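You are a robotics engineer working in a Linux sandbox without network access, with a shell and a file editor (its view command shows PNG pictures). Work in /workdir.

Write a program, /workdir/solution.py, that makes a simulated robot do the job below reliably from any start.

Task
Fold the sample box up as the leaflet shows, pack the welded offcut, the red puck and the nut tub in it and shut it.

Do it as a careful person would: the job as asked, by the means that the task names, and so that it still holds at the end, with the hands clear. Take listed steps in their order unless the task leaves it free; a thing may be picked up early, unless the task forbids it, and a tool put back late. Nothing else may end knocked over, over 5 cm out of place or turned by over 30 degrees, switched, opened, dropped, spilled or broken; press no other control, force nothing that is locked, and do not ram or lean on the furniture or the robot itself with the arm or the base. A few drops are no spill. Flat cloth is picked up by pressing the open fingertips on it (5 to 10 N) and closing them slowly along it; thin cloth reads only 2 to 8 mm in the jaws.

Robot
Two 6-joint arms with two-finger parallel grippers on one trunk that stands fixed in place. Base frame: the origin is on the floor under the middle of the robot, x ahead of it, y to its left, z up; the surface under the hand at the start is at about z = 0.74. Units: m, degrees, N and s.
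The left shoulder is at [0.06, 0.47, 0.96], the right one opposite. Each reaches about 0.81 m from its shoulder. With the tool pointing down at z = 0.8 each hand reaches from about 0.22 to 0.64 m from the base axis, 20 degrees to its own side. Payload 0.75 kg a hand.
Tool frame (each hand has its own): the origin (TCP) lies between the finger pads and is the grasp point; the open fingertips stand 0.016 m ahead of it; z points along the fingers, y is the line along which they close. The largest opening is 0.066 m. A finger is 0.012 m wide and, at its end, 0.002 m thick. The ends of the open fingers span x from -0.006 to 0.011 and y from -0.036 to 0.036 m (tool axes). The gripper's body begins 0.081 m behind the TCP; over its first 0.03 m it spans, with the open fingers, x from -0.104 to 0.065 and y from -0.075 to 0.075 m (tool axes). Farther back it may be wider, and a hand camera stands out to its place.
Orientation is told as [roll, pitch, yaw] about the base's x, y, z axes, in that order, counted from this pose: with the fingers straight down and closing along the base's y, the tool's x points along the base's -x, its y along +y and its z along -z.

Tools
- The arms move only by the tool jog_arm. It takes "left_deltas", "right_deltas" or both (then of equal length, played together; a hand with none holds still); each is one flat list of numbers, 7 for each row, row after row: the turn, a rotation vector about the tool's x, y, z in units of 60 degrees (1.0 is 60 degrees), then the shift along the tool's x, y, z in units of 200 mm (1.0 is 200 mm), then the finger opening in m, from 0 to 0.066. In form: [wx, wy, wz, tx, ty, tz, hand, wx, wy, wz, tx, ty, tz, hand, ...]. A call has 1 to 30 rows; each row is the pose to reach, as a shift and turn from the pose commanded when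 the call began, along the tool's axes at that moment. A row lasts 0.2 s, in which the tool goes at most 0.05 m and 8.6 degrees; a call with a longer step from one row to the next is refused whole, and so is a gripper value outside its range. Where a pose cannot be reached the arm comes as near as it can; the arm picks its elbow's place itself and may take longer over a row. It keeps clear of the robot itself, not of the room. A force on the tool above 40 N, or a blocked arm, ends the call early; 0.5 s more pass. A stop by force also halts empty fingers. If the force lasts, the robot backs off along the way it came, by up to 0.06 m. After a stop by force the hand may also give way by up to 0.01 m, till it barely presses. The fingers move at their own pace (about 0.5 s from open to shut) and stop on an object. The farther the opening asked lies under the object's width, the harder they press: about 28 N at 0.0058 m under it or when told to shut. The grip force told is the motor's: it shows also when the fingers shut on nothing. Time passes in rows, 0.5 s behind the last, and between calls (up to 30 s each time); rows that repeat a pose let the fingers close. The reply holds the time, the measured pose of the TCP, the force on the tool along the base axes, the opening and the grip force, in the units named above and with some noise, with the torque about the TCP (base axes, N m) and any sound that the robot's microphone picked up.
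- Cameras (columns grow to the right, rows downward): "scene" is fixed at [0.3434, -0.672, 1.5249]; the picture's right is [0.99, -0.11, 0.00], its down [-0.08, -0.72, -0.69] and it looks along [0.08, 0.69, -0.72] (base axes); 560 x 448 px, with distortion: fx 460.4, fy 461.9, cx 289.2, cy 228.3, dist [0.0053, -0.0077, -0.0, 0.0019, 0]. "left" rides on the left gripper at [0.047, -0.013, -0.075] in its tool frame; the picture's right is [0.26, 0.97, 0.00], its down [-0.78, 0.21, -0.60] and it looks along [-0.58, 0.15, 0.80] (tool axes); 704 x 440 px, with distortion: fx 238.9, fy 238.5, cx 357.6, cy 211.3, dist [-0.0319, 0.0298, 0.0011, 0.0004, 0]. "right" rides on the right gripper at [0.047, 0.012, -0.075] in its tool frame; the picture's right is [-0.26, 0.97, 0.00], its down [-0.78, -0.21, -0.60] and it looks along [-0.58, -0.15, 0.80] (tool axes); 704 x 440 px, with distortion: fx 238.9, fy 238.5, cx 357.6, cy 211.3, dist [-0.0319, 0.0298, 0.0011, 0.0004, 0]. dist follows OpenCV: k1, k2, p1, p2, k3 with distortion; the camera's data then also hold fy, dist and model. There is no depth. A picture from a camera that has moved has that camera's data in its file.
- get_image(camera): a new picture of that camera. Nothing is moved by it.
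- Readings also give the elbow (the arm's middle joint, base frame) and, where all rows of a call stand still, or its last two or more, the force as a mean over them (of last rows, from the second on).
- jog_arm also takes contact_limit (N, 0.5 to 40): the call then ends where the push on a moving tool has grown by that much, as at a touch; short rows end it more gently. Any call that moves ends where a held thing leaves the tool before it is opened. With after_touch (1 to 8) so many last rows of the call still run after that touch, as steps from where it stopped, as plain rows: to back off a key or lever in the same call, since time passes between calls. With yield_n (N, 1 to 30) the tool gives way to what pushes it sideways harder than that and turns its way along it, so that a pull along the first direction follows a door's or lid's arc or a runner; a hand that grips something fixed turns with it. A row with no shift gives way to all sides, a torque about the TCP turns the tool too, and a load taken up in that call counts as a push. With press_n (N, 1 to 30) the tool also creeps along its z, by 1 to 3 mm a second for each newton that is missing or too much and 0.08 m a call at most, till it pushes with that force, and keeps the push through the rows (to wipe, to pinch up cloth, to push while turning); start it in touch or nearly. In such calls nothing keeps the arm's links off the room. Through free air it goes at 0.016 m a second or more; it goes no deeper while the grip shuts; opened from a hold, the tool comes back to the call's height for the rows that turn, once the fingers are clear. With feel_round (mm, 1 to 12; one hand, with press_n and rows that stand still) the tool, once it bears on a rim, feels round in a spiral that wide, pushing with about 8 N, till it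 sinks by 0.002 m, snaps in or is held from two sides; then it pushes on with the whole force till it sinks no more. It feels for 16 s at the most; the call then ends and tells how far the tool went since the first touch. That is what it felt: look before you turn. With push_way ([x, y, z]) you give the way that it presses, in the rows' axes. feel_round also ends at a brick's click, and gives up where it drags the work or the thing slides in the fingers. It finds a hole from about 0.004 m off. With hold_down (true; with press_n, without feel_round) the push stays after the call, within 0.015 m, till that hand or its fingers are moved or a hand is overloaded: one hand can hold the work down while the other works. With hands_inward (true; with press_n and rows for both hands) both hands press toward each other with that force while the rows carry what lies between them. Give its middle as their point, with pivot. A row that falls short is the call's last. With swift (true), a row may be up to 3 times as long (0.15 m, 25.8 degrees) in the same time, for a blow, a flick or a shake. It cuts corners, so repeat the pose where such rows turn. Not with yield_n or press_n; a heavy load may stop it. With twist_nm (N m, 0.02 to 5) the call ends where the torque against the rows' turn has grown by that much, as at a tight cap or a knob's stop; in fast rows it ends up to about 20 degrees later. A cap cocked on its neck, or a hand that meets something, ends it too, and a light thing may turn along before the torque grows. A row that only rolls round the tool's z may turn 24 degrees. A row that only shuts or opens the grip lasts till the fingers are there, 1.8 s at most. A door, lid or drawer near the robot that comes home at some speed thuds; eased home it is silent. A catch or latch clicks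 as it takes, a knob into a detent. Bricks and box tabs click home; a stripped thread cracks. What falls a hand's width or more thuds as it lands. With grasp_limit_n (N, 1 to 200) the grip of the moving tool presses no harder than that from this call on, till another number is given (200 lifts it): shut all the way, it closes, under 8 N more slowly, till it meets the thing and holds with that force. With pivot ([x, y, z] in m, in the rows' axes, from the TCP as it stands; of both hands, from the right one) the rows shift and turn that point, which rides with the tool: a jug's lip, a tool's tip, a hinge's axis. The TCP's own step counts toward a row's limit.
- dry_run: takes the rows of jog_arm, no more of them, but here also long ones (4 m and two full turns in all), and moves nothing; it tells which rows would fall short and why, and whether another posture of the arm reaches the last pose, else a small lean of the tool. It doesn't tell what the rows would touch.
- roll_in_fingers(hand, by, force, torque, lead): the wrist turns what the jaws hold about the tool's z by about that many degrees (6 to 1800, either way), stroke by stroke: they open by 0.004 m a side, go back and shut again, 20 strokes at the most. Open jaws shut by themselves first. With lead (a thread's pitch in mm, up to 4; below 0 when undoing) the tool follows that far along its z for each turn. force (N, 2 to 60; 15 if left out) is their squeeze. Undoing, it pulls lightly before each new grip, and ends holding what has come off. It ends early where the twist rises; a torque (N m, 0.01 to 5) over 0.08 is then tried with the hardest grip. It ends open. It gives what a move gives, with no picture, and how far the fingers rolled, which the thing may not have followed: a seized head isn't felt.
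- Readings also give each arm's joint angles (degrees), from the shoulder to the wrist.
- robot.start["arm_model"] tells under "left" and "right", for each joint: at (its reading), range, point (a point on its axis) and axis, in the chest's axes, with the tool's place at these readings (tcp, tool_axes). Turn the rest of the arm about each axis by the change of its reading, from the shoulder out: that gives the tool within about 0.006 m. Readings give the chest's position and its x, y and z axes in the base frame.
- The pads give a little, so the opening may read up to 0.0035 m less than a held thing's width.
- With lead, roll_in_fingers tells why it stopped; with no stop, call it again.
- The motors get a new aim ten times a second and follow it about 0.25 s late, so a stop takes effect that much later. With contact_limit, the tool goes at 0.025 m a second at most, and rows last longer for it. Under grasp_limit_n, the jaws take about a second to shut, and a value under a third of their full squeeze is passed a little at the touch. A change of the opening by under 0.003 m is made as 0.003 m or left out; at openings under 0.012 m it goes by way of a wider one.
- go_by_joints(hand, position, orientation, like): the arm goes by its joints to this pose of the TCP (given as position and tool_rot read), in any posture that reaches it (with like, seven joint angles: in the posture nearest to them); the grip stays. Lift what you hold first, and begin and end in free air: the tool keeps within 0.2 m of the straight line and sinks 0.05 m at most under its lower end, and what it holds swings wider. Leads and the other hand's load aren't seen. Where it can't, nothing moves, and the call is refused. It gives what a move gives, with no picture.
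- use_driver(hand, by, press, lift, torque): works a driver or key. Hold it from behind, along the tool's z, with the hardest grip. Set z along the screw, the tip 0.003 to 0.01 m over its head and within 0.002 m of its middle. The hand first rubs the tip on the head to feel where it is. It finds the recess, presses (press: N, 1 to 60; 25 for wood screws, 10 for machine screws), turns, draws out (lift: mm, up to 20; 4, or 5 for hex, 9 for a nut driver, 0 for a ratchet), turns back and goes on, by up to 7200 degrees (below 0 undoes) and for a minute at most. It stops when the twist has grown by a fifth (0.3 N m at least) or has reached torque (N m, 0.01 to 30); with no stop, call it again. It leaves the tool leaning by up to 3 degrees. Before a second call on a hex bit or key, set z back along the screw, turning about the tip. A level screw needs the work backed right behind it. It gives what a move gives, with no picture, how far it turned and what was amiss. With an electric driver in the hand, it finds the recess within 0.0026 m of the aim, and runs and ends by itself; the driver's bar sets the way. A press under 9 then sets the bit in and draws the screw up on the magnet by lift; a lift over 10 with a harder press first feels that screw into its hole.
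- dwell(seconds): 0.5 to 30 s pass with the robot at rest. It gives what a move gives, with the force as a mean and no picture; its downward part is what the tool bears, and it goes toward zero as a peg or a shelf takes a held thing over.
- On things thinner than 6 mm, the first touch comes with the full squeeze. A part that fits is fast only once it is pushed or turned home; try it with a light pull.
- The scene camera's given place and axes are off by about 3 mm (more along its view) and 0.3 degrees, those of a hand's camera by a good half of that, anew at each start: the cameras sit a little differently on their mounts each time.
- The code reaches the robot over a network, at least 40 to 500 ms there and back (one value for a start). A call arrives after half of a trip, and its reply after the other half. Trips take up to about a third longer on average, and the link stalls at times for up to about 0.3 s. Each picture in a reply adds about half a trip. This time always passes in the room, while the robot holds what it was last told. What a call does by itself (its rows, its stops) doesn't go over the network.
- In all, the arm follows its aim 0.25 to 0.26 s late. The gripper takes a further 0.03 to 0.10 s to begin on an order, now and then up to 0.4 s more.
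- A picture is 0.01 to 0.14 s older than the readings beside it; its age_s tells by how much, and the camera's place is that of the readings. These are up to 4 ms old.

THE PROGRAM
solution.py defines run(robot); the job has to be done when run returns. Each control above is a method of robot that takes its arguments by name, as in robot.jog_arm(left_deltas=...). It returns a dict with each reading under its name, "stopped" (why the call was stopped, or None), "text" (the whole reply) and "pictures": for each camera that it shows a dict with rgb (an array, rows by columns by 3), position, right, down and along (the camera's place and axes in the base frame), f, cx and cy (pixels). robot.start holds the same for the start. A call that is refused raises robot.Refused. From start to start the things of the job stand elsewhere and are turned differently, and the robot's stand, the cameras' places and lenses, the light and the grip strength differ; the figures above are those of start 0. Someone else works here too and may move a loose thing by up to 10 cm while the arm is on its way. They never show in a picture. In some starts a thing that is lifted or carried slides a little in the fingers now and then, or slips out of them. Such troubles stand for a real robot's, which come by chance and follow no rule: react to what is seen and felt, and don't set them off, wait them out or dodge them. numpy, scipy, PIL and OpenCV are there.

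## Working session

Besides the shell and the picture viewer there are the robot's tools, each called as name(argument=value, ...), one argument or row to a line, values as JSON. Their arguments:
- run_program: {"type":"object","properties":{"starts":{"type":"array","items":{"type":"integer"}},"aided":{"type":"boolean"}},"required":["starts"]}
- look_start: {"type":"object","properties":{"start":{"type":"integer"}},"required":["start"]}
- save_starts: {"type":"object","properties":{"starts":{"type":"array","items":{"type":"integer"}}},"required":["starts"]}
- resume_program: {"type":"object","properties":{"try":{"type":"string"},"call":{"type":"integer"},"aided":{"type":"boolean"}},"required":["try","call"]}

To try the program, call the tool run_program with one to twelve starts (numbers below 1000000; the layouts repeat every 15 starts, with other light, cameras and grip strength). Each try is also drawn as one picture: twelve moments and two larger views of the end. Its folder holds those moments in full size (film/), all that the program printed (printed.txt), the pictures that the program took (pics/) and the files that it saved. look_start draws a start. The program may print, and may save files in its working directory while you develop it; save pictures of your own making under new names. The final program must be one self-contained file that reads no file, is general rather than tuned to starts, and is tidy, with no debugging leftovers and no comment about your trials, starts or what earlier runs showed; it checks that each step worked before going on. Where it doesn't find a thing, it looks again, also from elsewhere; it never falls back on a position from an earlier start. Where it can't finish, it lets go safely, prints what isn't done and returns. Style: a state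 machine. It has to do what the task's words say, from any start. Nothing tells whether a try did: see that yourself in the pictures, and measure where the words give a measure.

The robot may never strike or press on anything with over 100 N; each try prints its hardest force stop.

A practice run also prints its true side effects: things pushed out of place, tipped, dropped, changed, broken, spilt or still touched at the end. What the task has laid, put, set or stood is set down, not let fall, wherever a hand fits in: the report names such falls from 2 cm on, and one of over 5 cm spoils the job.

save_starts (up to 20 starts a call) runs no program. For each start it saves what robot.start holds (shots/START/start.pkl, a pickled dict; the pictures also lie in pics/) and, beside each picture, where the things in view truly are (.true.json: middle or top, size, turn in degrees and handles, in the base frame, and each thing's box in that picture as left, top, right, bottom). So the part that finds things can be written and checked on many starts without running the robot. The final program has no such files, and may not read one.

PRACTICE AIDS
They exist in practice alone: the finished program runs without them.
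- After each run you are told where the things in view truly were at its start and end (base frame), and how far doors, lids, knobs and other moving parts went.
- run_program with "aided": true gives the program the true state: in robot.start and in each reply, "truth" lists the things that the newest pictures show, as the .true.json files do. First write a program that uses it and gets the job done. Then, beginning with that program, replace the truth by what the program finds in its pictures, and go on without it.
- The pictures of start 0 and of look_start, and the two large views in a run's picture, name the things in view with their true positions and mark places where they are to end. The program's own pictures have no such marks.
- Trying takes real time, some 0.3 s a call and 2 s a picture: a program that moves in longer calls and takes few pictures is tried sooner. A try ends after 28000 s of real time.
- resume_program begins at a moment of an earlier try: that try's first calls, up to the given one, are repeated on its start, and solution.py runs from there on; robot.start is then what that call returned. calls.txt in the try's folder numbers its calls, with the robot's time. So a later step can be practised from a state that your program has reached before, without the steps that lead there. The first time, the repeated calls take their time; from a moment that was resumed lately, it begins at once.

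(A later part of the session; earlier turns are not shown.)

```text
truly, at the start (base frame, m): sample box middle [0.378, -0.015, 0.741], turned -14.0 degrees; welded offcut middle [0.29, -0.258, 0.751], turned -110.0 degrees; sample box inside top [0.378, -0.014, 0.743], turned -14.0 degrees; red puck middle [0.565, -0.258, 0.75], turned 38.0 degrees; nut tub middle [0.324, 0.311, 0.753], turned -18.0 degrees; sample box inner wall middle [0.349, -0.133, 0.741], turned to 0.0 degrees (shut 90.0, open 0.0); sample box wall top middle [0.354, -0.112, 0.741], turned to -0.0 degrees (shut 90.0, open 0.0); sample box front wall middle [0.359, -0.091, 0.741], turned to -0.0 degrees (shut 90.0, open 0.0); sample box left front ear middle [0.26, -0.067, 0.741], turned to 0.0 degrees (shut 90.0, open 0.0); sample box right front ear middle [0.458, -0.116, 0.741], turned to -0.0 degrees (shut 90.0, open 0.0); sample box left side middle [0.278, 0.009, 0.741], turned to 0.0 degrees (shut 90.0, open 0.0); sample box left back ear middle [0.297, 0.084, 0.741], turned to 0.0 degrees (shut 90.0, open 0.0); sample box left lid wing middle [0.324, 0.155, 0.741], turned to 0.0 degrees (shut 90.0, open 0.0); sample box right side middle [0.477, -0.04, 0.741], turned to 0.0 degrees (shut 90.0, open 0.0); sample box back wall middle [0.396, 0.06, 0.741], turned to -0.0 degrees (shut 90.0, open 0.0); sample box lid middle [0.414, 0.131, 0.741], turned to -0.0 degrees (shut 90.0, open 0.0)
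truly, at the end (base frame, m): sample box inside top [0.41, -0.017, 0.743], turned -23.0 degrees; sample box wall top middle [0.388, -0.07, 0.779], turned to 80.4 degrees (shut 90.0, open 0.0); sample box front wall middle [0.386, -0.073, 0.76], turned to 89.3 degrees (shut 90.0, open 0.0); sample box inner wall middle [0.389, -0.067, 0.761], turned to 98.3 degrees (shut 90.0, open 0.0); sample box lid flap middle [0.391, -0.063, 0.759], turned to 82.8 degrees (shut 90.0, open 0.0); sample box left back ear middle [0.373, 0.057, 0.76], turned to 89.3 degrees (shut 90.0, open 0.0); sample box back wall middle [0.432, 0.037, 0.76], turned to 86.3 degrees (shut 90.0, open 0.0); sample box left lid wing middle [0.338, 0.017, 0.762], turned to 89.9 degrees (shut 90.0, open 0.0); sample box left side middle [0.332, 0.014, 0.76], turned to 90.1 degrees (shut 90.0, open 0.0); sample box lid middle [0.412, -0.012, 0.776], turned to 96.3 degrees (shut 90.0, open 0.0); sample box right side middle [0.487, -0.051, 0.76], turned to 89.7 degrees (shut 90.0, open 0.0)
truly, parts that move: sample box inner wall turns from 90 (shut) to 0 (open) degrees: 0 at the start, -0.9 to 109.2 on the way, 98.3 at the end; sample box wall top turns from 90 (shut) to 0 (open) degrees: -0 at the start, -0.8 to 98.3 on the way, 80.4 at the end; sample box front wall turns from 90 (shut) to 0 (open) degrees: -0 at the start, -0 to 91.7 on the way, 89.3 at the end; sample box left front ear turns from 90 (shut) to 0 (open) degrees: 0 at the start, -47.1 to 150.1 on the way, 89.5 at the end; sample box right front ear turns from 90 (shut) to 0 (open) degrees: -0 at the start, -2.6 to 159.1 on the way, 89.5 at the end; sample box left side turns from 90 (shut) to 0 (open) degrees: 0 at the start, -1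 to 139.8 on the way, 90.1 at the end; sample box left back ear turns from 90 (shut) to 0 (open) degrees: 0 at the start, -11.3 to 171.2 on the way, 89.3 at the end; sample box left lid wing turns from 90 (shut) to 0 (open) degrees: 0 at the start, 0 to 172 on the way, 89.9 at the end

start 139: the program ran to its end; ended at 1581 s after 695 calls; force stops 0; side effects: none; picture: runs/094_start139/film.png
truly, at the start (base frame, m): sample box middle [0.493, 0.04, 0.741], turned 152.0 degrees; welded offcut middle [0.383, -0.331, 0.751], turned -176.0 degrees; sample box inside top [0.492, 0.039, 0.743], turned 152.0 degrees; red puck middle [0.606, -0.334, 0.75], turned 150.0 degrees; nut tub middle [0.399, 0.272, 0.753], turned -37.0 degrees; sample box lid flap middle [0.389, -0.152, 0.741], turned to 0.0 degrees (shut 90.0, open 0.0); sample box right side middle [0.402, 0.089, 0.741], turned to 0.0 degrees (shut 90.0, open 0.0); sample box right back ear middle [0.366, 0.021, 0.741], turned to 0.0 degrees (shut 90.0, open 0.0); sample box lid middle [0.421, -0.092, 0.741], turned to -0.0 degrees (shut 90.0, open 0.0); sample box left lid wing middle [0.502, -0.138, 0.741], turned to 0.0 degrees (shut 90.0, open 0.0); sample box right front ear middle [0.44, 0.158, 0.741], turned to 0.0 degrees (shut 90.0, open 0.0); sample box right lid wing middle [0.339, -0.05, 0.741], turned to 0.0 degrees (shut 90.0, open 0.0); sample box back wall middle [0.456, -0.028, 0.741], turned to -0.0 degrees (shut 90.0, open 0.0); sample box front wall middle [0.53, 0.109, 0.741], turned to -0.0 degrees (shut 90.0, open 0.0); sample box left back ear middle [0.546, -0.076, 0.741], turned to 0.0 degrees (shut 90.0, open 0.0); sample box wall top middle [0.54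, 0.128, 0.741], turned to -0.0 degrees (shut 90.0, open 0.0)
truly, at the end (base frame, m): sample box inside top [0.411, 0.017, 0.743], turned -157.0 degrees; sample box wall top middle [0.389, 0.071, 0.779], turned to 82.4 degrees (shut 90.0, open 0.0); sample box front wall middle [0.388, 0.074, 0.76], turned to 89.2 degrees (shut 90.0, open 0.0); sample box inner wall middle [0.39, 0.067, 0.761], turned to 96.4 degrees (shut 90.0, open 0.0); sample box lid flap middle [0.392, 0.063, 0.758], turned to 82.0 degrees (shut 90.0, open 0.0); sample box right lid wing middle [0.34, -0.018, 0.762], turned to 89.4 degrees (shut 90.0, open 0.0); sample box back wall middle [0.434, -0.036, 0.76], turned to 86.4 degrees (shut 90.0, open 0.0); sample box right side middle [0.334, -0.014, 0.76], turned to 90.1 degrees (shut 90.0, open 0.0); sample box lid middle [0.414, 0.012, 0.775], turned to 97.1 degrees (shut 90.0, open 0.0); sample box left side middle [0.488, 0.052, 0.76], turned to 89.9 degrees (shut 90.0, open 0.0)
truly, parts that move: sample box lid flap turns from 90 (shut) to 0 (open) degrees: 0 at the start, 0 to 108.8 on the way, 82 at the end; sample box right side turns from 90 (shut) to 0 (open) degrees: 0 at the start, -3.2 to 141.9 on the way, 90.1 at the end; sample box right back ear turns from 90 (shut) to 0 (open) degrees: 0 at the start, -16.1 to 172 on the way, 89.2 at the end; sample box lid turns from 90 (shut) to 0 (open) degrees: -0 at the start, -2.3 to 97.1 on the way, 97.1 at the end; sample box left lid wing turns from 90 (shut) to 0 (open) degrees: 0 at the start, 0 to 172 on the way, 92.8 at the end; sample box right front ear turns from 90 (shut) to 0 (open) degrees: 0 at the start, -52.1 to 150.4 on the way, 89.5 at the end; sample box right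 lid wing turns from 90 (shut) to 0 (open) degrees: 0 at the start, 0 to 172 on the way, 89.4 at the end; sample box back wall turns from 90 (shut) to 0 (open) degrees: -0 at the start, -7.9 to 91 on the way, 86.4 at the end

start 140: the program ran to its end; ended at 1239 s after 649 calls; force stops 0; side effects: none; picture: runs/094_start140/film.png
truly, at the start (base frame, m): sample box middle [0.44, 0.095, 0.741], turned -36.0 degrees; welded offcut middle [0.389, -0.218, 0.751], turned -52.0 degrees; sample box inside top [0.441, 0.096, 0.743], turned -36.0 degrees; red puck middle [0.356, -0.322, 0.75], turned -164.0 degrees; nut tub middle [0.381, 0.308, 0.753], turned 149.0 degrees; sample box left side middle [0.357, 0.155, 0.741], turned to 0.0 degrees (shut 90.0, open 0.0); sample box left front ear middle [0.311, 0.092, 0.741], turned to 0.0 degrees (shut 90.0, open 0.0); sample box left back ear middle [0.402, 0.217, 0.741], turned to 0.0 degrees (shut 90.0, open 0.0); sample box front wall middle [0.394, 0.032, 0.741], turned to -0.0 degrees (shut 90.0, open 0.0); sample box wall top middle [0.381, 0.014, 0.741], turned to -0.0 degrees (shut 90.0, open 0.0); sample box inner wall middle [0.369, -0.003, 0.741], turned to 0.0 degrees (shut 90.0, open 0.0); sample box back wall middle [0.486, 0.158, 0.741], turned to -0.0 degrees (shut 90.0, open 0.0); sample box left lid wing middle [0.455, 0.273, 0.741], turned to 0.0 degrees (shut 90.0, open 0.0); sample box lid middle [0.528, 0.217, 0.741], turned to -0.0 degrees (shut 90.0, open 0.0); sample box right side middle [0.523, 0.035, 0.741], turned to 0.0 degrees (shut 90.0, open 0.0); sample box right front ear middle [0.477, -0.029, 0.741], turned to -0.0 degrees (shut 90.0, open 0.0)
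truly, at the end (base frame, m): sample box inside top [0.412, -0.017, 0.743], turned -22.0 degrees; sample box wall top middle [0.39, -0.07, 0.779], turned to 84.5 degrees (shut 90.0, open 0.0); sample box front wall middle [0.389, -0.073, 0.76], turned to 89.2 degrees (shut 90.0, open 0.0); sample box inner wall middle [0.392, -0.067, 0.761], turned to 94.4 degrees (shut 90.0, open 0.0); sample box left back ear middle [0.375, 0.057, 0.76], turned to 89.3 degrees (shut 90.0, open 0.0); sample box lid flap middle [0.394, -0.062, 0.758], turned to 82.1 degrees (shut 90.0, open 0.0); sample box back wall middle [0.434, 0.038, 0.76], turned to 86.5 degrees (shut 90.0, open 0.0); sample box left lid wing middle [0.34, 0.017, 0.762], turned to 90.2 degrees (shut 90.0, open 0.0); sample box left side middle [0.334, 0.014, 0.76], turned to 89.9 degrees (shut 90.0, open 0.0); sample box lid middle [0.414, -0.011, 0.775], turned to 97.0 degrees (shut 90.0, open 0.0); sample box right side middle [0.489, -0.05, 0.76], turned to 89.9 degrees (shut 90.0, open 0.0)
truly, parts that move: sample box left side turns from 90 (shut) to 0 (open) degrees: 0 at the start, -1.1 to 140.6 on the way, 89.9 at the end; sample box left front ear turns from 90 (shut) to 0 (open) degrees: 0 at the start, -50.4 to 146.9 on the way, 89.5 at the end; sample box left back ear turns from 90 (shut) to 0 (open) degrees: 0 at the start, -12.8 to 172 on the way, 89.3 at the end; sample box front wall turns from 90 (shut) to 0 (open) degrees: -0 at the start, -0 to 91.1 on the way, 89.2 at the end; sample box wall top turns from 90 (shut) to 0 (open) degrees: -0 at the start, -1.3 to 98.3 on the way, 84.5 at the end; sample box inner wall turns from 90 (shut) to 0 (open) degrees: 0 at the start, -1.1 to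 108.7 on the way, 94.4 at the end; sample box back wall turns from 90 (shut) to 0 (open) degrees: -0 at the start, -9.6 to 90.9 on the way, 86.5 at the end; sample box left lid wing turns from 90 (shut) to 0 (open) degrees: 0 at the start, 0 to 172 on the way, 90.2 at the end
```

```bash
cd /workdir; grep -E "^[a-z_]+: " runs/094_*/printed.txt | cut -c1-160; for d in runs/094_*; do echo -n "$d: "; tail -1 $d/printed.txt | cut -c1-100; done; cat dev/endpics.py; cd dev; python3 endpics.py ../v/e094.png 094 2>&1 | tail -3; ls -la ../v/e094.png
```

```text
runs/094_start122/printed.txt:pack: the fingers did not close on the welded offcut
runs/094_start132/printed.txt:pack: the red puck is not where it was
runs/094_start133/printed.txt:pack: the nut tub is not where it was
runs/094_start136/printed.txt:raise_back_wall: the box does not look as it should
runs/094_start139/printed.txt:pack: the red puck is not where it was
runs/094_start122:                                                                                                     
runs/094_start129:                                                                                                     
runs/094_start130:                                                                                                     
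runs/094_start131:                                                                                                     
runs/094_start132:                                                                                                     
runs/094_start133:                                                                                                     
runs/094_start134:                                                                                                     
runs/094_start135:                                                                                                     
runs/094_start136:                                                                                                     
runs/094_start138:                                                                                                     
runs/094_start139:                                                                                                     
runs/094_start140:                                                                                                     
"""montage of each try's last look into the packed box and its final overview: endpics.py out runprefix"""
import sys,glob,cv2,numpy as np,os
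out,pre=sys.argv[1:3]
cells=[]
for d in sorted(glob.glob(f'/workdir/runs/{pre}_start*'),key=lambda d:int(d.split('start')[-1])):
    fs=sorted(glob.glob(d+'/pics/*.png'),key=lambda f:int(os.path.basename(f).split('_')[0]))
    def score(f):
        h=cv2.cvtColor(cv2.imread(f),cv2.COLOR_BGR2HSV)
        red=((h[...,0]<5)|(h[...,0]>172))&(h[...,1]>150)&(h[...,2]>70)
        yel=(h[...,0]>22)&(h[...,0]<36)&(h[...,1]>140)&(h[...,2]>110)
        return min(red.sum(),yel.sum())
    best=max(fs[-11:-5],key=score)
    a=cv2.resize(cv2.imread(best),(352,220),interpolation=cv2.INTER_AREA)
    b=cv2.resize(cv2.imread(fs[-1])[110:370,130:460],(280,220),interpolation=cv2.INTER_CUBIC)
    cv2.putText(a,d.split('start')[-1]+' '+os.path.basename(best)[:-4],(5,16),0,0.5,(0,255,255),1)
    cells.append(np.hstack([a,b]))
while len(cells)%3: cells.append(cells[0]*0)
cv2.imwrite(out,np.vstack([np.hstack(cells[i:i+3]) for i in range(0,len(cells),3)]))
-rw-r--r-- 1 agent agent 2460411 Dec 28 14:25 ../v/e094.png
```

View /workdir/v/e094.png

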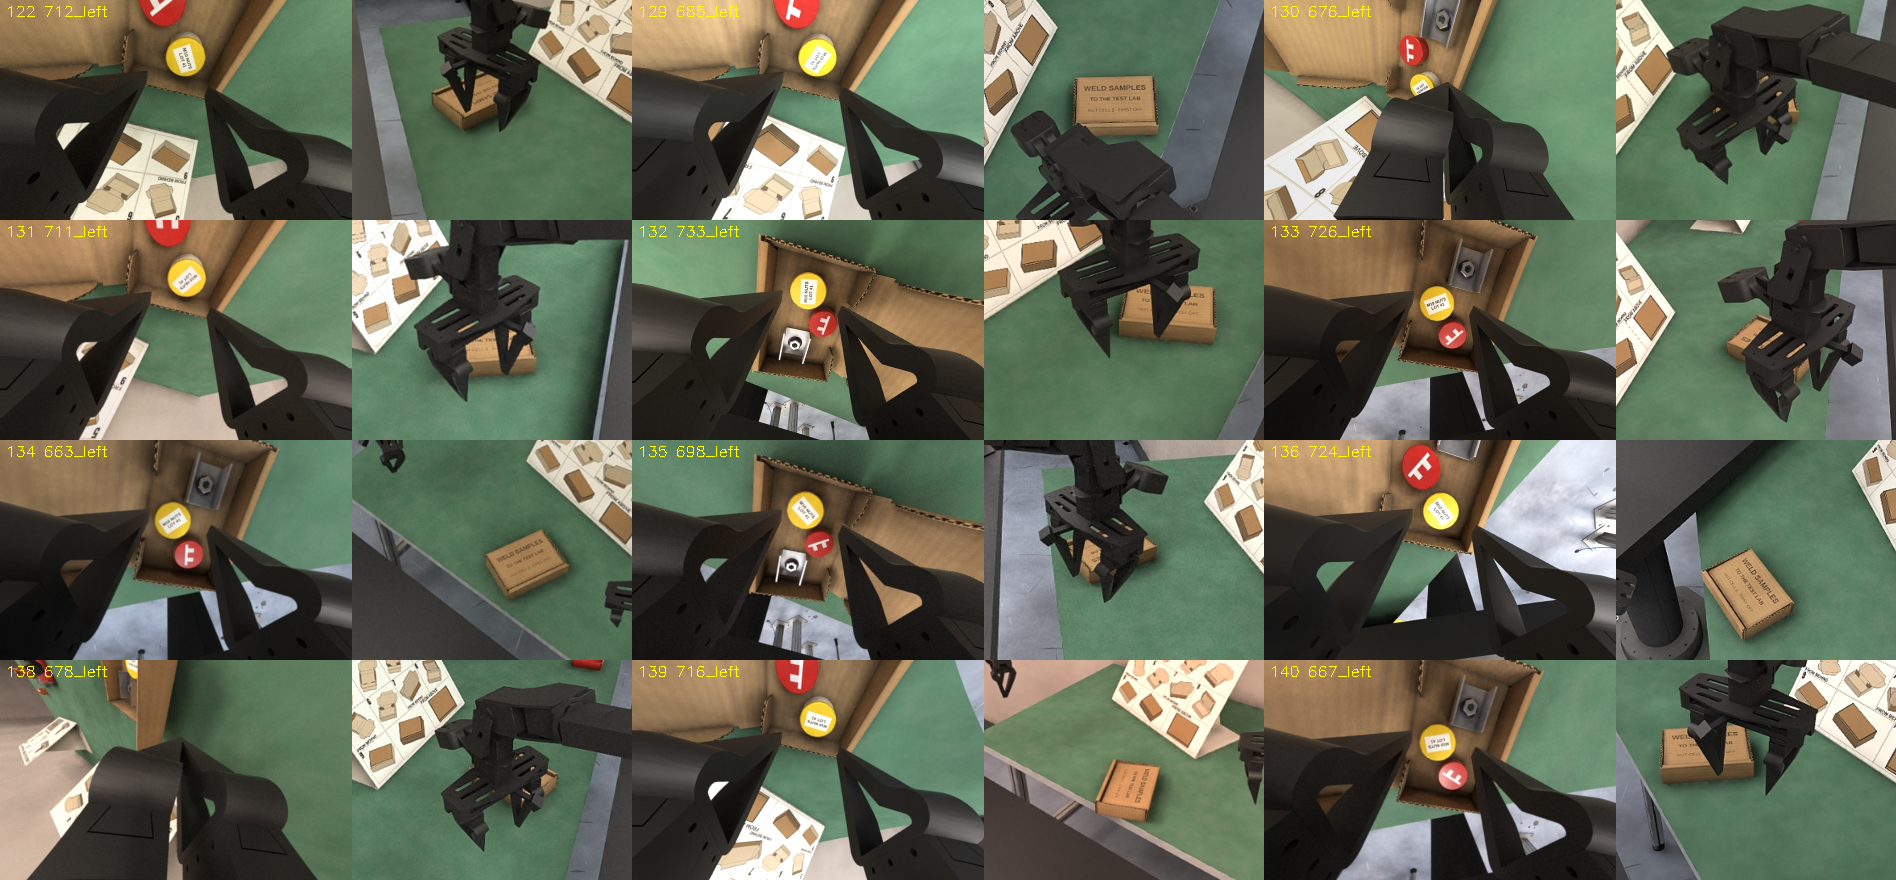

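```bash
cd /workdir; for k in 122 132 133 139; do echo "=== $k"; grep -n -B7 -A6 -E "^pack: " runs/094_start$k/printed.txt | cut -c1-210; done; echo === 136; grep -n -B9 -A8 -E "^raise_back_wall: " runs/094_start136/printed.txt | cut -c1-250
```

```text
=== 122
191-[583] back rests: back=20(39) lid=1
192-== pack n=583 t=1152 cpu=95
193-  > pack the box room 11: [43 -8 3 0] [-6 23 3 0] [-46 -7 3 0]
194-  > pack the welded offcut room 20: 66.0 r 10 [305 -361 740 280] [370 10 743 382] [305 -361 754 280] [321 -347 754 285] [321 -347 790 285] [336 -332 790 290] [352 -317 790 295] [367 -302 790 299] [382 -288 
195-   item 586 fcut 1.8 [-2 3 0] 
196-   item 589 fcut 1.7 [10 3 0] 
197-[591] grasped: back=40 |r e[-2 1 0] o50
198:pack: the fingers did not close on the welded offcut
199-== recover n=591 t=1175 cpu=97
200-   items fcut [304 -361 101] e[1 -1] puck [379 -299 0] e[0 -2]  tub [314 296 0] e[1 -1]
201-[602] recovered:
202-== pack n=602 t=1190 cpu=105
203-  > pack the box room 11: [43 -8 3 0] [-6 23 3 0] [-46 -7 3 0]
204-  > pack the welded offcut room 20: 66.0 r 10 [304 -361 740 281] [370 10 743 382] [304 -361 754 281] [319 -347 754 286] [319 -347 790 286] [335 -332 790 291] [351 -318 790 296] [367 -303 790 300] [382 -288 
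=== 132
201-   item 611 fcut 2.2 [-6 -2 -1] slip[0 0 0]
202-[619] set down: |r e[-4 -2 8] o50
203-   item 620 fcut 2.4 [-6 -1 0] 
204-   items fcut in[43 -7 179] e[-6 -1] puck [441 -300 0] e[-7 -4]  tub [330 290 0] e[-3 2]
205-  > pack the red puck room 23: 66.0 r -20 [441 -300 740 533] [426 -1 743 203] [441 -300 754 533] [427 -284 754 534] [413 -268 754 536] [399 -252 754 537] [385 -236 754 539] [370 -220 754 541] [360 -209 754 
206-   item 622 puck 2.1 [-6 -2 0] 
207-   item 624 puck -2.5 [-64 -36 0] 
208:pack: the red puck is not where it was
209-== recover n=624 t=1235 cpu=96
210-   items fcut in[43 -7 179] e[-6 0] puck [439 -237 0] e[-8 -1]  tub [328 288 0] e[-5 0]
211-[635] recovered: W+=90(98)
212-== pack n=635 t=1254 cpu=104
213-  > pack the box room 12: [43 -8 3 0] [-6 23 3 0] [-46 -7 3 0]
214-  > pack the red puck room 18: 66.0 r 20 [439 -237 740 383] [427 1 743 383] [439 -237 754 383] [419 -230 754 383] [399 -222 754 383] [379 -214 754 383] [361 -207 754 383] [360 -205 754 383] [353 -185 754 38
=== 133
217-   item 628 puck 2.0 [-2 -2 -2] slip[0 0 0]
218-[633] set down: |r e[1 0 6] o49
219-   item 634 puck 2.0 [-1 -1 0] 
220-   items fcut in[43 -6 180] e[-2 -2] puck in[-45 -8 180] e[-1 -1]  tub [457 297 0] e[3 3]
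221-  > pack the nut tub room 26: 66.0 l -20 [457 297 740 188] [412 5 743 158] [457 297 754 188] [441 283 754 187] [425 269 754 185] [408 255 754 183] [392 241 754 182] [376 227 754 180] [360 212 754 179] [355 
222-   item 637  tub 2.4 [2 -1 0] 
223-   item 639  tub -4.0 [-112 -71 0] 
224:pack: the nut tub is not where it was
225-== recover n=639 t=1375 cpu=101
226-   items fcut in[43 -6 180] e[-2 -2] puck in[-45 -8 180] e[0 0]  tub [496 354 0] e[1 1]
227-[650] recovered:
228-== pack n=650 t=1396 cpu=112
229-  > pack the box room 26: [43 -8 3 0] [-46 -7 3 0] [-6 23 3 0]
230-  > pack the nut tub room 26: 66.0 l -20 [496 354 740 188] [413 5 743 158] [496 354 754 188] [481 338 754 187] [466 323 754 185] [451 307 754 184] [436 292 754 182] [422 276 754 181] [407 261 754 180] [392 
=== 139
191-   route heights [14, 14, 14, 14, 14, 14, 170, 170, 170, 170, 170, 170, 170, 170, 170, 170, 170, 170]
192-   item 599 fcut 2.1 [3 0 -2] slip[2 1 -1]
193-[604] set down: |r e[-1 -2 5] o50
194-   item 605 fcut 2.2 [1 -2 0] 
195-   items fcut in[47 -7 180] e[1 -2] puck [609 -335 0] e[3 -1]  tub [405 272 0] e[6 0]
196-  > pack the red puck room 27: 66.0 r -30 [609 -335 740 533] [428 -1 743 203] [609 -335 754 533] [599 -316 754 534] [589 -297 754 536] [579 -279 754 538] [569 -260 754 539] [558 -242 754 541] [548 -223 754 
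197-   item 608 puck -2.5 [-26 102 0] 
198:pack: the red puck is not where it was
199-== recover n=608 t=1394 cpu=101
200-   items fcut in[47 -7 180] e[1 -2] puck [615 -425 0] e[0 -4]  tub [402 269 0] e[3 -3]
201-[619] recovered:
202-== pack n=619 t=1416 cpu=112
203-  > pack the box room 12: [43 -8 3 0] [-6 23 3 0] [-46 -7 3 0]
204-  > pack the red puck room 27: 66.0 r -30 [615 -425 740 503] [427 -1 743 203] [615 -425 754 503] [606 -405 754 506] [598 -386 754 508] [589 -367 754 511] [581 -348 754 514] [572 -328 754 516] [564 -309 754 
=== 136
188-   look 570 0.65 0.62
189-[570] bent: back=22(28) lid=-0
190-  > move the box room 27: r side -1 [-84 -35 6][0 0 -10]
191-[575] pinched: |r e[-2 0 0] o2
192-[579] carried: back=22(28) box[410 -19 741 -22] |r e[0 3 1] o58
193-  > raise the back wall room 28: l 0 [2 -6 -8] [0 4 -9]
194-   look 581 0.52 0.57
195-[583] pressed: |r e[2 -2 0] o0
196-   look 585 0.42 0.37
197:raise_back_wall: the box does not look as it should
198-== recover n=585 t=1150 cpu=92
199-   items fcut [541 -200 115] e[0 -1] puck [566 -64 0] e[0 0]  tub [300 399 0] e[-1 1]
200-[598] recovered: back=16 flap=54(60) BE-=94(99) W-=90(99)
201-== raise_back_wall n=598 t=1174 cpu=100
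202-  > raise the back wall room 30: l -25 [2 -6 -8] [0 4 -9]
203-[602] pressed: |r e[0 -2 0] o0
204-   look 604 0.36 0.80
205-[606] back up: back=91 lid=12 |l e[3 5 0] o0 |r e[0 -3 0] o0
```

```bash
cd /workdir; cat dev/sight.py; ls runs/094_start122/pics | grep png | awk -F_ '$1>595 && $1<625' | tr '\n' ' '; echo; sed -n 1,12p runs/094_start122/printed.txt | cut -c1-200; sed -n 204,222p runs/094_start122/printed.txt | cut -c1-150
```

```text
from core import *

# ---------------------------------------------------------------- finding things by their outlines


def morph(mask, operation, size):
    return cv2.morphologyEx(mask.astype(np.uint8), operation, cv2.getStructuringElement(cv2.MORPH_ELLIPSE, (size, size))) > 0


def blobs(mask, least):
    """The columns and rows of each connected part of a mask that has at least so many pixels, the largest first."""
    _, labels, stats, _ = cv2.connectedComponentsWithStats(mask.astype(np.uint8))
    areas = stats[:, cv2.CC_STAT_AREA]
    return [np.argwhere(labels == number)[:, ::-1] for number in np.argsort(-areas) if number and areas[number] >= least]


def robot_pixels(view):
    """The dark parts of a picture that reach in from its border."""
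    labels = cv2.connectedComponents(morph(is_gripper(view.rgb), cv2.MORPH_CLOSE, 3).astype(np.uint8))[1]
    return morph(np.isin(labels, np.setdiff1d(np.r_[labels[0], labels[-1], labels[:, 0], labels[:, -1]], 0)), cv2.MORPH_DILATE, 5)


def evidence(view, colour):
    """For each pixel: 1 where it has a colour, -1 where it has another, and 0 where the robot or a label may hide it."""
    smooth = cv2.blur(view.rgb, (3, 3))
    own = colour(smooth)
    against = is_green(smooth) | ~(is_colourless(smooth) | morph(own, cv2.MORPH_DILATE, 5)) if colour in (is_red, is_yellow) else True
    return np.where(robot_pixels(view), 0, np.where(own, 1, -1 * against)).astype(np.float32)


def posed(points, pose):
    return points @ rot(Z * pose[3]).T + pose[:3]


def silhouette(view, solids, pose):
    mask = np.zeros(view.rgb.shape[:2], np.uint8)
    for points in solids:
        corners = (16 * view.project(posed(points, pose))).clip(-1e5, 1e5).astype(np.int32)
        cv2.fillConvexPoly(mask, cv2.convexHull(corners), 1, shift=4)
    return mask


def climb(score, x, steps, halvings):
    """Pattern search for the x with the highest score."""
    x = np.array(x, float)
    top = score(x)
    for halving in range(halvings):
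        moves = np.r_[steps, -steps] / 2 ** halving
        for _ in range(12):
            scores = [score(x + move) for move in moves]
            if max(scores) <= top:
                break
            x, top = x + moves[np.argmax(scores)], max(scores)
    return x, top


def match(view, values, solids, starts, steps):
    """The pose (x, y, z, heading) at which some solids cover the evidence best, and how sure that is, up to 1."""
    def score(pose):
        mask = silhouette(view, solids, pose)
        return cv2.mean(values, mask)[0] * cv2.countNonZero(mask)
    pose, _ = max((climb(score, start, steps, 1) for start in starts), key=lambda found: found[1])
    pose, top = climb(score, pose, steps / 2, 3)
    mask = silhouette(view, solids, pose)
    area = cv2.countNonZero(mask) + 1
    rim = morph(mask, cv2.MORPH_DILATE, 2 * int(2 + np.sqrt(area) / 12) + 1) & ~morph(mask, cv2.MORPH_DILATE, 3)
    return pose, top / area - (values[rim] > 0).sum() / (rim.sum() + 1)


def in_work_area(point):
    return 170 < point[0] < 740 and abs(point[1]) < 560


def seek_box(view, angles):
    """The pose that best explains the largest patch of card in a view, or None."""
    values = evidence(view, is_card)
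    solids = [np.c_[PANELS[name].outline, np.full(len(PANELS[name].outline), CARD)] @ R.T + t
              for name, (R, t) in place_panels(angles).items()]
    middle = np.concatenate(solids).mean(0)
    for pixels in blobs(morph(values > 0, cv2.MORPH_OPEN, 3), 800):
        spot = view.on_level([pixels.mean(0)], TABLE + middle[2])[0]
        if in_work_area(spot):
            starts = [(*(spot - rot(Z * heading) @ middle)[:2], TABLE, heading) for heading in range(0, 360, 30)]
            return match(view, values, solids, starts, np.diag([16.0, 16, 0, 10])[[0, 1, 3]])[0]
    return None


def disc(radius, *levels):
    return np.array([(radius * cos(a), radius * sin(a), z) for a in range(0, 360, 15) for z in levels])


def block(*spans):
    return np.array(list(itertools.product(*spans)), float)


class Item:
    """A thing to pack. Its pose is the place of its foot and the heading of its length; the fingers take it by its width."""

    def __init__(self, name, colour, solids, sure):
        self.name, self.colour, self.solids, self.sure = name, colour, solids, sure
        self.length, self.width, self.height = np.concatenate(solids).max(0) * [2, 2, 1]
        self.round = len(solids) == 1
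        self.pose = None   # while it stands on the table
        self.seat = None   # its pose in the box's axes, once it is packed

    def fit(self, view, pose, values=None):
        """The pose near a given one at which a view shows the item, and how sure that is (1 is sure enough)."""
        starts = [pose + vec(0, 0, 0, turn) for turn in ((0,) if self.round else range(0, 180, 30))]
        steps = np.diag([4.0, 4, 0, 10])[[0, 1] if self.round else [0, 1, 3]]
        pose, quality = match(view, evidence(view, self.colour) if values is None else values, self.solids, starts, steps)
        return pose, quality / self.sure

    def seek(self, view, level):
        """The places in a view where the item may be, standing at a level, each with how sure that is."""
        values = evidence(view, self.colour)
        mask = values > 0 if self.round else morph(values > 0, cv2.MORPH_OPEN, 3)
        for pixels in blobs(morph(mask, cv2.MORPH_CLOSE, 5), 25)[:12]:
            pose = vec(*view.on_level([pixels.mean(0)], level + 0.7 * self.height)[0, :2], level, 0)
            area = cv2.contourArea(cv2.convexHull(pixels.astype(np.int32)))
            around = view.colours(view.project(posed(disc(48, 0), pose)))
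            if in_work_area(pose) and 0.35 < area / (silhouette(view, self.solids, pose).sum() + 1) < 2.5 \
                    and (self.round or (is_green(around) | is_card(around)).mean() > 0.6):
                yield self.fit(view, pose, values)

    def spheres(self, pose):
        centres = block((12 - self.length / 2, self.length / 2 - 12), (12 - self.width / 2, self.width / 2 - 12), (11, self.height - 11))
        return np.c_[posed(centres, pose), np.full(len(centres), 11.0 if self.round else 13.0)]


def things_to_pack():
    channel = [block((-25, 25), (-20, 20), (0, 3))] + [block((-25, 25), (17 * s, 20 * s), (0, 22)) for s in (1, -1)]
    return [Item('welded offcut', is_steel, channel, 0.4),
            Item('red puck', is_red, [disc(20, 0, 20)], 0.4),
            Item('nut tub', is_yellow, [disc(21, 21, 26)], 0.25)]


class Table:
    """The outline of the table's top, and of the leaflet that stands on it, from some views."""

    def __init__(self, views):
        cells = np.stack(np.meshgrid(np.arange(150, 900, 5.0), np.arange(-750, 750, 5.0), TABLE, indexing='ij'), -1)[:, :, 0]
        green, white = np.zeros((2, *cells.shape[:2]), bool)
        for view in views:
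            colours = view.colours(view.project(cells)) * ((cells - view.eye) @ view.axes[:, 2] > 50)[..., None]
            green |= morph(is_green(colours), cv2.MORPH_OPEN, 3)
            white |= is_colourless(colours) & (colours.min(-1) > 110)

        def patches(mask, least):
            return [cells[pixels[:, 1], pixels[:, 0], :2].astype(np.float32) for pixels in blobs(mask, least)]
        if not patches(green, 300):
            raise Trouble('the table is not to be seen')
        self.outline = cv2.convexHull(np.concatenate(patches(green, 300)))
        within = np.reshape([self.margin(cell) > 25 for cell in cells.reshape(-1, 3)], green.shape)
        sheets = patches(morph(morph(white & ~green, cv2.MORPH_CLOSE, 7), cv2.MORPH_OPEN, 7) & within, 300)
        self.leaflet = cv2.convexHull(sheets[0] if sheets else np.float32([(900, 0)]))
        corners = self.leaflet[:, 0]
        foot = [a + (b - a) * share for a, b in zip(corners, np.roll(corners, -1, 0)) for share in shares(np.linalg.norm(b - a) / 20)]
        self.obstacles = np.array([(x + 12 + 0.2 * z, y, TABLE + z, 16) for x, y in foot if x < 720 for z in range(8, 190, 28)]).reshape(-1, 4)

    def margin(self, point):
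        """How far within the table's edge a point lies."""
        return cv2.pointPolygonTest(self.outline, (float(point[0]), float(point[1])), True)

    def is_free(self, point, room=0):
        """Whether a point lies on the table, so far from its edge and from the leaflet."""
        return self.margin(point) > room and cv2.pointPolygonTest(self.leaflet, (float(point[0]), float(point[1])), True) < -room


# The angles at which creases that follow each other may come to rest.
STRIP, STRIP_SHAPES = ('front', 'top', 'inner'), ((4, 0, 0), (28, 0, 0), (51, 5, 3), (51, 32, 8), (51, 54, 22),
                                                  (51, 30, 62), (51, 56, 57), (28, 56, 57), (89, 78, 100))
COVER, COVER_SHAPES = ('back', 'lid', 'flap'), ((22, 0, 52), (42, 3, 52), (45, 24, 52), (48, 45, 45), (83, 81, 82), (86.5, 96, 83))


class Eyes(Body):
    """Keeps track of where the box and the things to pack are."""

    def __init__(self, robot):
        super().__init__(robot)
        self.items, self.table = things_to_pack(), None
        self.belief.mount = {hand: calibrate_mount(hand, robot.start['pictures'][hand], OPEN) for hand in HANDS}

    def absorb(self, views, name=None, guesses=()):
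        """Bring the belief up to date with some views; a crease's angle is sought from each of the guesses."""
        trials = []
        for doubt in (0, 1):
            trial = self.belief.copy()
            trial.loosen(12 * doubt, 4 * doubt)
            trial.doubt(4 * doubt)
            if name:
                trial.guess(views, name, guesses)
            fitting, sought, _ = trial.absorb_all(views)
            trials.append(((fitting + 3) / (sought + 4) - 0.05 * doubt, trial))
            if trials[-1][0] > 0.7:
                break
        share, trial = max(trials, key=lambda entry: entry[0])
        self.saw(views, trial, [entry[0] for entry in trials])  # dev
        if share < 0.45:
            raise Trouble('the box does not look as it should')
        self.belief.adopt(trial)
        for view in views:
            self.belief.seat(view)

    def look(self, *cameras):
        views = [self.view(camera) for camera in cameras]
        self.absorb(views)
        return views[0]

    def box_trials(self, views, shape):
        """Counts of edge points and beliefs for a box with its lid in some shape: first where it was, then wherever a view has card."""
        def fitted(place, first):
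            trial = guess.copy()
            trial.reset(PLACE, place, [20, 20, 6])
            return *trial.absorb_all([first] + [view for view in views if view is not first])[:2], trial
        guess = self.belief.copy()
        for name, angle in zip(COVER, shape):
            guess.expect(name, angle, 6)
        yield fitted(guess.x[PLACE], views[0])
        for view in views:
            guess.seat(view)
            pose = seek_box(view, guess.angles)
            if pose is not None:
                yield fitted(pose[[0, 1, 3]], view)
                yield fitted(vec(*posed(vec(0, 90, 0), pose)[:2], pose[3] + 180), view)

    def find_box(self, views):
        """Find the box anywhere in some views, with its creases about as they were and its lid anyhow. Returns whether it was found."""
        searches = [self.box_trials(views, shape) for shape in (COVER_SHAPES if self.belief.angle('back') > 14 else [()])]
        trials = [next(search) for search in searches]
        if all(fitting < 0.85 * sought + 30 for fitting, sought, _ in trials):
            trials = [max([trial, *search], key=lambda entry: entry[0]) for trial, search in zip(trials, searches)]
        self.trials = trials  # dev
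        fitting, sought, trial = max(trials, key=lambda entry: 3 * entry[0] - 2 * entry[1])
        self.saw(views, trial, [fitting, sought])  # dev
        if fitting < 0.5 * sought + 30:
            return False
        self.belief.adopt(trial)
        for view in views:
            self.belief.seat(view)
        return True

    def find_creases(self, views):
        """Seek anew the angle of each crease whose panels the views do not show where they should be."""
        belief = self.belief
        belief.loosen(4, 2)
        for name in HINGES:
            if name in belief.locked or name in STRIP[1:]:
                continue
            names = STRIP if name == 'front' else (name,)
            support, share, kept = belief.try_angles(views, {crease: belief.angle(crease) for crease in names})
            trials = [(support + 5, share, kept)]
            if share < (0.9 if name == 'front' else 0.6):
                guesses = STRIP_SHAPES if name == 'front' else [(angle,) for angle in range(0, 100, 16)]
                trials += [belief.try_angles(views, dict(zip(names, guess))) for guess in guesses]
            for crease in names:
                belief.expect(crease, max(trials, key=lambda trial: trial[0])[2].angle(crease), 5)
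        self.absorb(views)

    def find_items(self, views, items):
        """Find things on the table or in the box. Returns those that are not to be seen."""
        missing = []
        for item in sorted(items, key=lambda item: not item.round):
            others = [self.whereabouts(thing) for thing in self.items if thing is not item and thing.round and thing not in missing
                      and self.whereabouts(thing) is not None and not item.round]
            sightings = [(pose, sure) for view in views for pose, sure in item.seek(view, TABLE)
                         if sure > 1 and self.table.is_free(pose) and all(np.linalg.norm((pose - place)[:2]) > 30 for place in others)]
            if not sightings:
                missing.append(item)
                continue
            votes = [sure + sum(more for place, more in sightings if np.linalg.norm((pose - place)[:2]) < 20) for pose, sure in sightings]
            pose = sightings[np.argmax(votes)][0]
            if item.seat is None or np.linalg.norm((pose - self.in_box(item.seat))[:2]) > 12:   # else the close look was surer
                self.note(item, pose)
        return missing

    def is_inside(self, pose):
        return (abs(self.belief.to_box(pose[:3])[:2]) < (84, 59)).all()

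    def note(self, item, pose):
        """Remember where an item stands: on the table, or in the box."""
        if self.is_inside(pose):
            item.pose, item.seat = None, vec(*self.belief.to_box(pose[:3])[:2], CARD, pose[3] - self.belief.x[5])
        else:
            item.pose, item.seat = vec(*pose[:2], TABLE, pose[3]), None

    def in_box(self, seat):
        return vec(*self.belief.to_world(seat[:3]), seat[3] + self.belief.x[5])

    def whereabouts(self, item):
        return item.pose if item.seat is None else self.in_box(item.seat)
596_left.png 599_right.png 605_left.png 615_left.png 616_right.png 620_left.png 
== survey n=0 t=0 cpu=1
   items fcut [305 -361 100] e[1 0] puck [385 -245 0] e[2 -1]  tub [317 296 0] e[4 -1]
[8] survey: box[377 57 741 161]
== clear_table n=8 t=9 cpu=15
  > move the red puck room 54: 66.0 r 0 [385 -245 740 0] [380 -300 740 0] [385 -245 754 0] [384 -263 754 0] [382 -282 754 0] [382 -282 754 0] [380 -300 754 0]
   item 10 puck 2.1 [0 -3 0] 
   item 12 puck 2.0 [-1 -2 0] 
[15] grasped: |r e[0 1 -1] o40
   route heights [14, 14, 14, 14, 14]
   item 17 puck 2.1 [1 -3 -3] slip[3 0 -2]
[22] set down: |r e[0 -2 0] o49
   item 23 puck 2.1 [-1 -3 0] 
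  > pack the welded offcut room 20: 66.0 r 10 [304 -361 740 281] [370 10 743 382] [304 -361 754 281] [319 -347 754 286] [319 -347 790 286] [335 -332 7
   item 604 fcut 2.1 [0 -1 0] 
   item 606 fcut 1.9 [0 -1 0] 
[608] grasped: |r e[1 1 0] o40
   route heights [14, 14, 50, 50, 50, 50, 50, 50, 50, 50, 50, 50, 50, 50, 50, 50, 50, 50, 50, 50, 50, 50, 50, 50, 50]
   item 611 fcut 1.3 [3 -2 -4] slip[0 0 -3]
[618] set down: |r e[-2 -1 3] o49
   item 619 fcut 1.1 [0 -1 0] 
   items fcut in[47 -8 180] e[0 -1] puck [379 -299 0] e[0 -2]  tub [314 296 0] e[1 -1]
  > pack the red puck room 26: 66.0 r 30 [379 -299 740 322] [428 0 743 382] [379 -299 754 322] [374 -278 754 325] [370 -258 754 329] [366 -238 754 332
   item 621 puck 2.2 [0 -1 0] 
   item 623 puck 2.2 [0 -2 0] 
[625] grasped: |r e[-1 -2 -1] o39
   route heights [14, 14, 14, 14, 14, 14, 14, 50, 50, 50, 50, 50, 50, 50, 50, 50, 50, 50, 50, 50, 50, 50]
   look 627 0.62 0.61
   item 628 puck 2.0 [2 -2 0] slip[2 1 0]
[634] set down: |r e[-2 0 4] o49
   item 635 puck 2.2 [1 -1 0] 
   items fcut in[47 -8 180] e[0 -1] puck in[-5 24 180] e[1 -1]  tub [314 296 0] e[1 -1]
```

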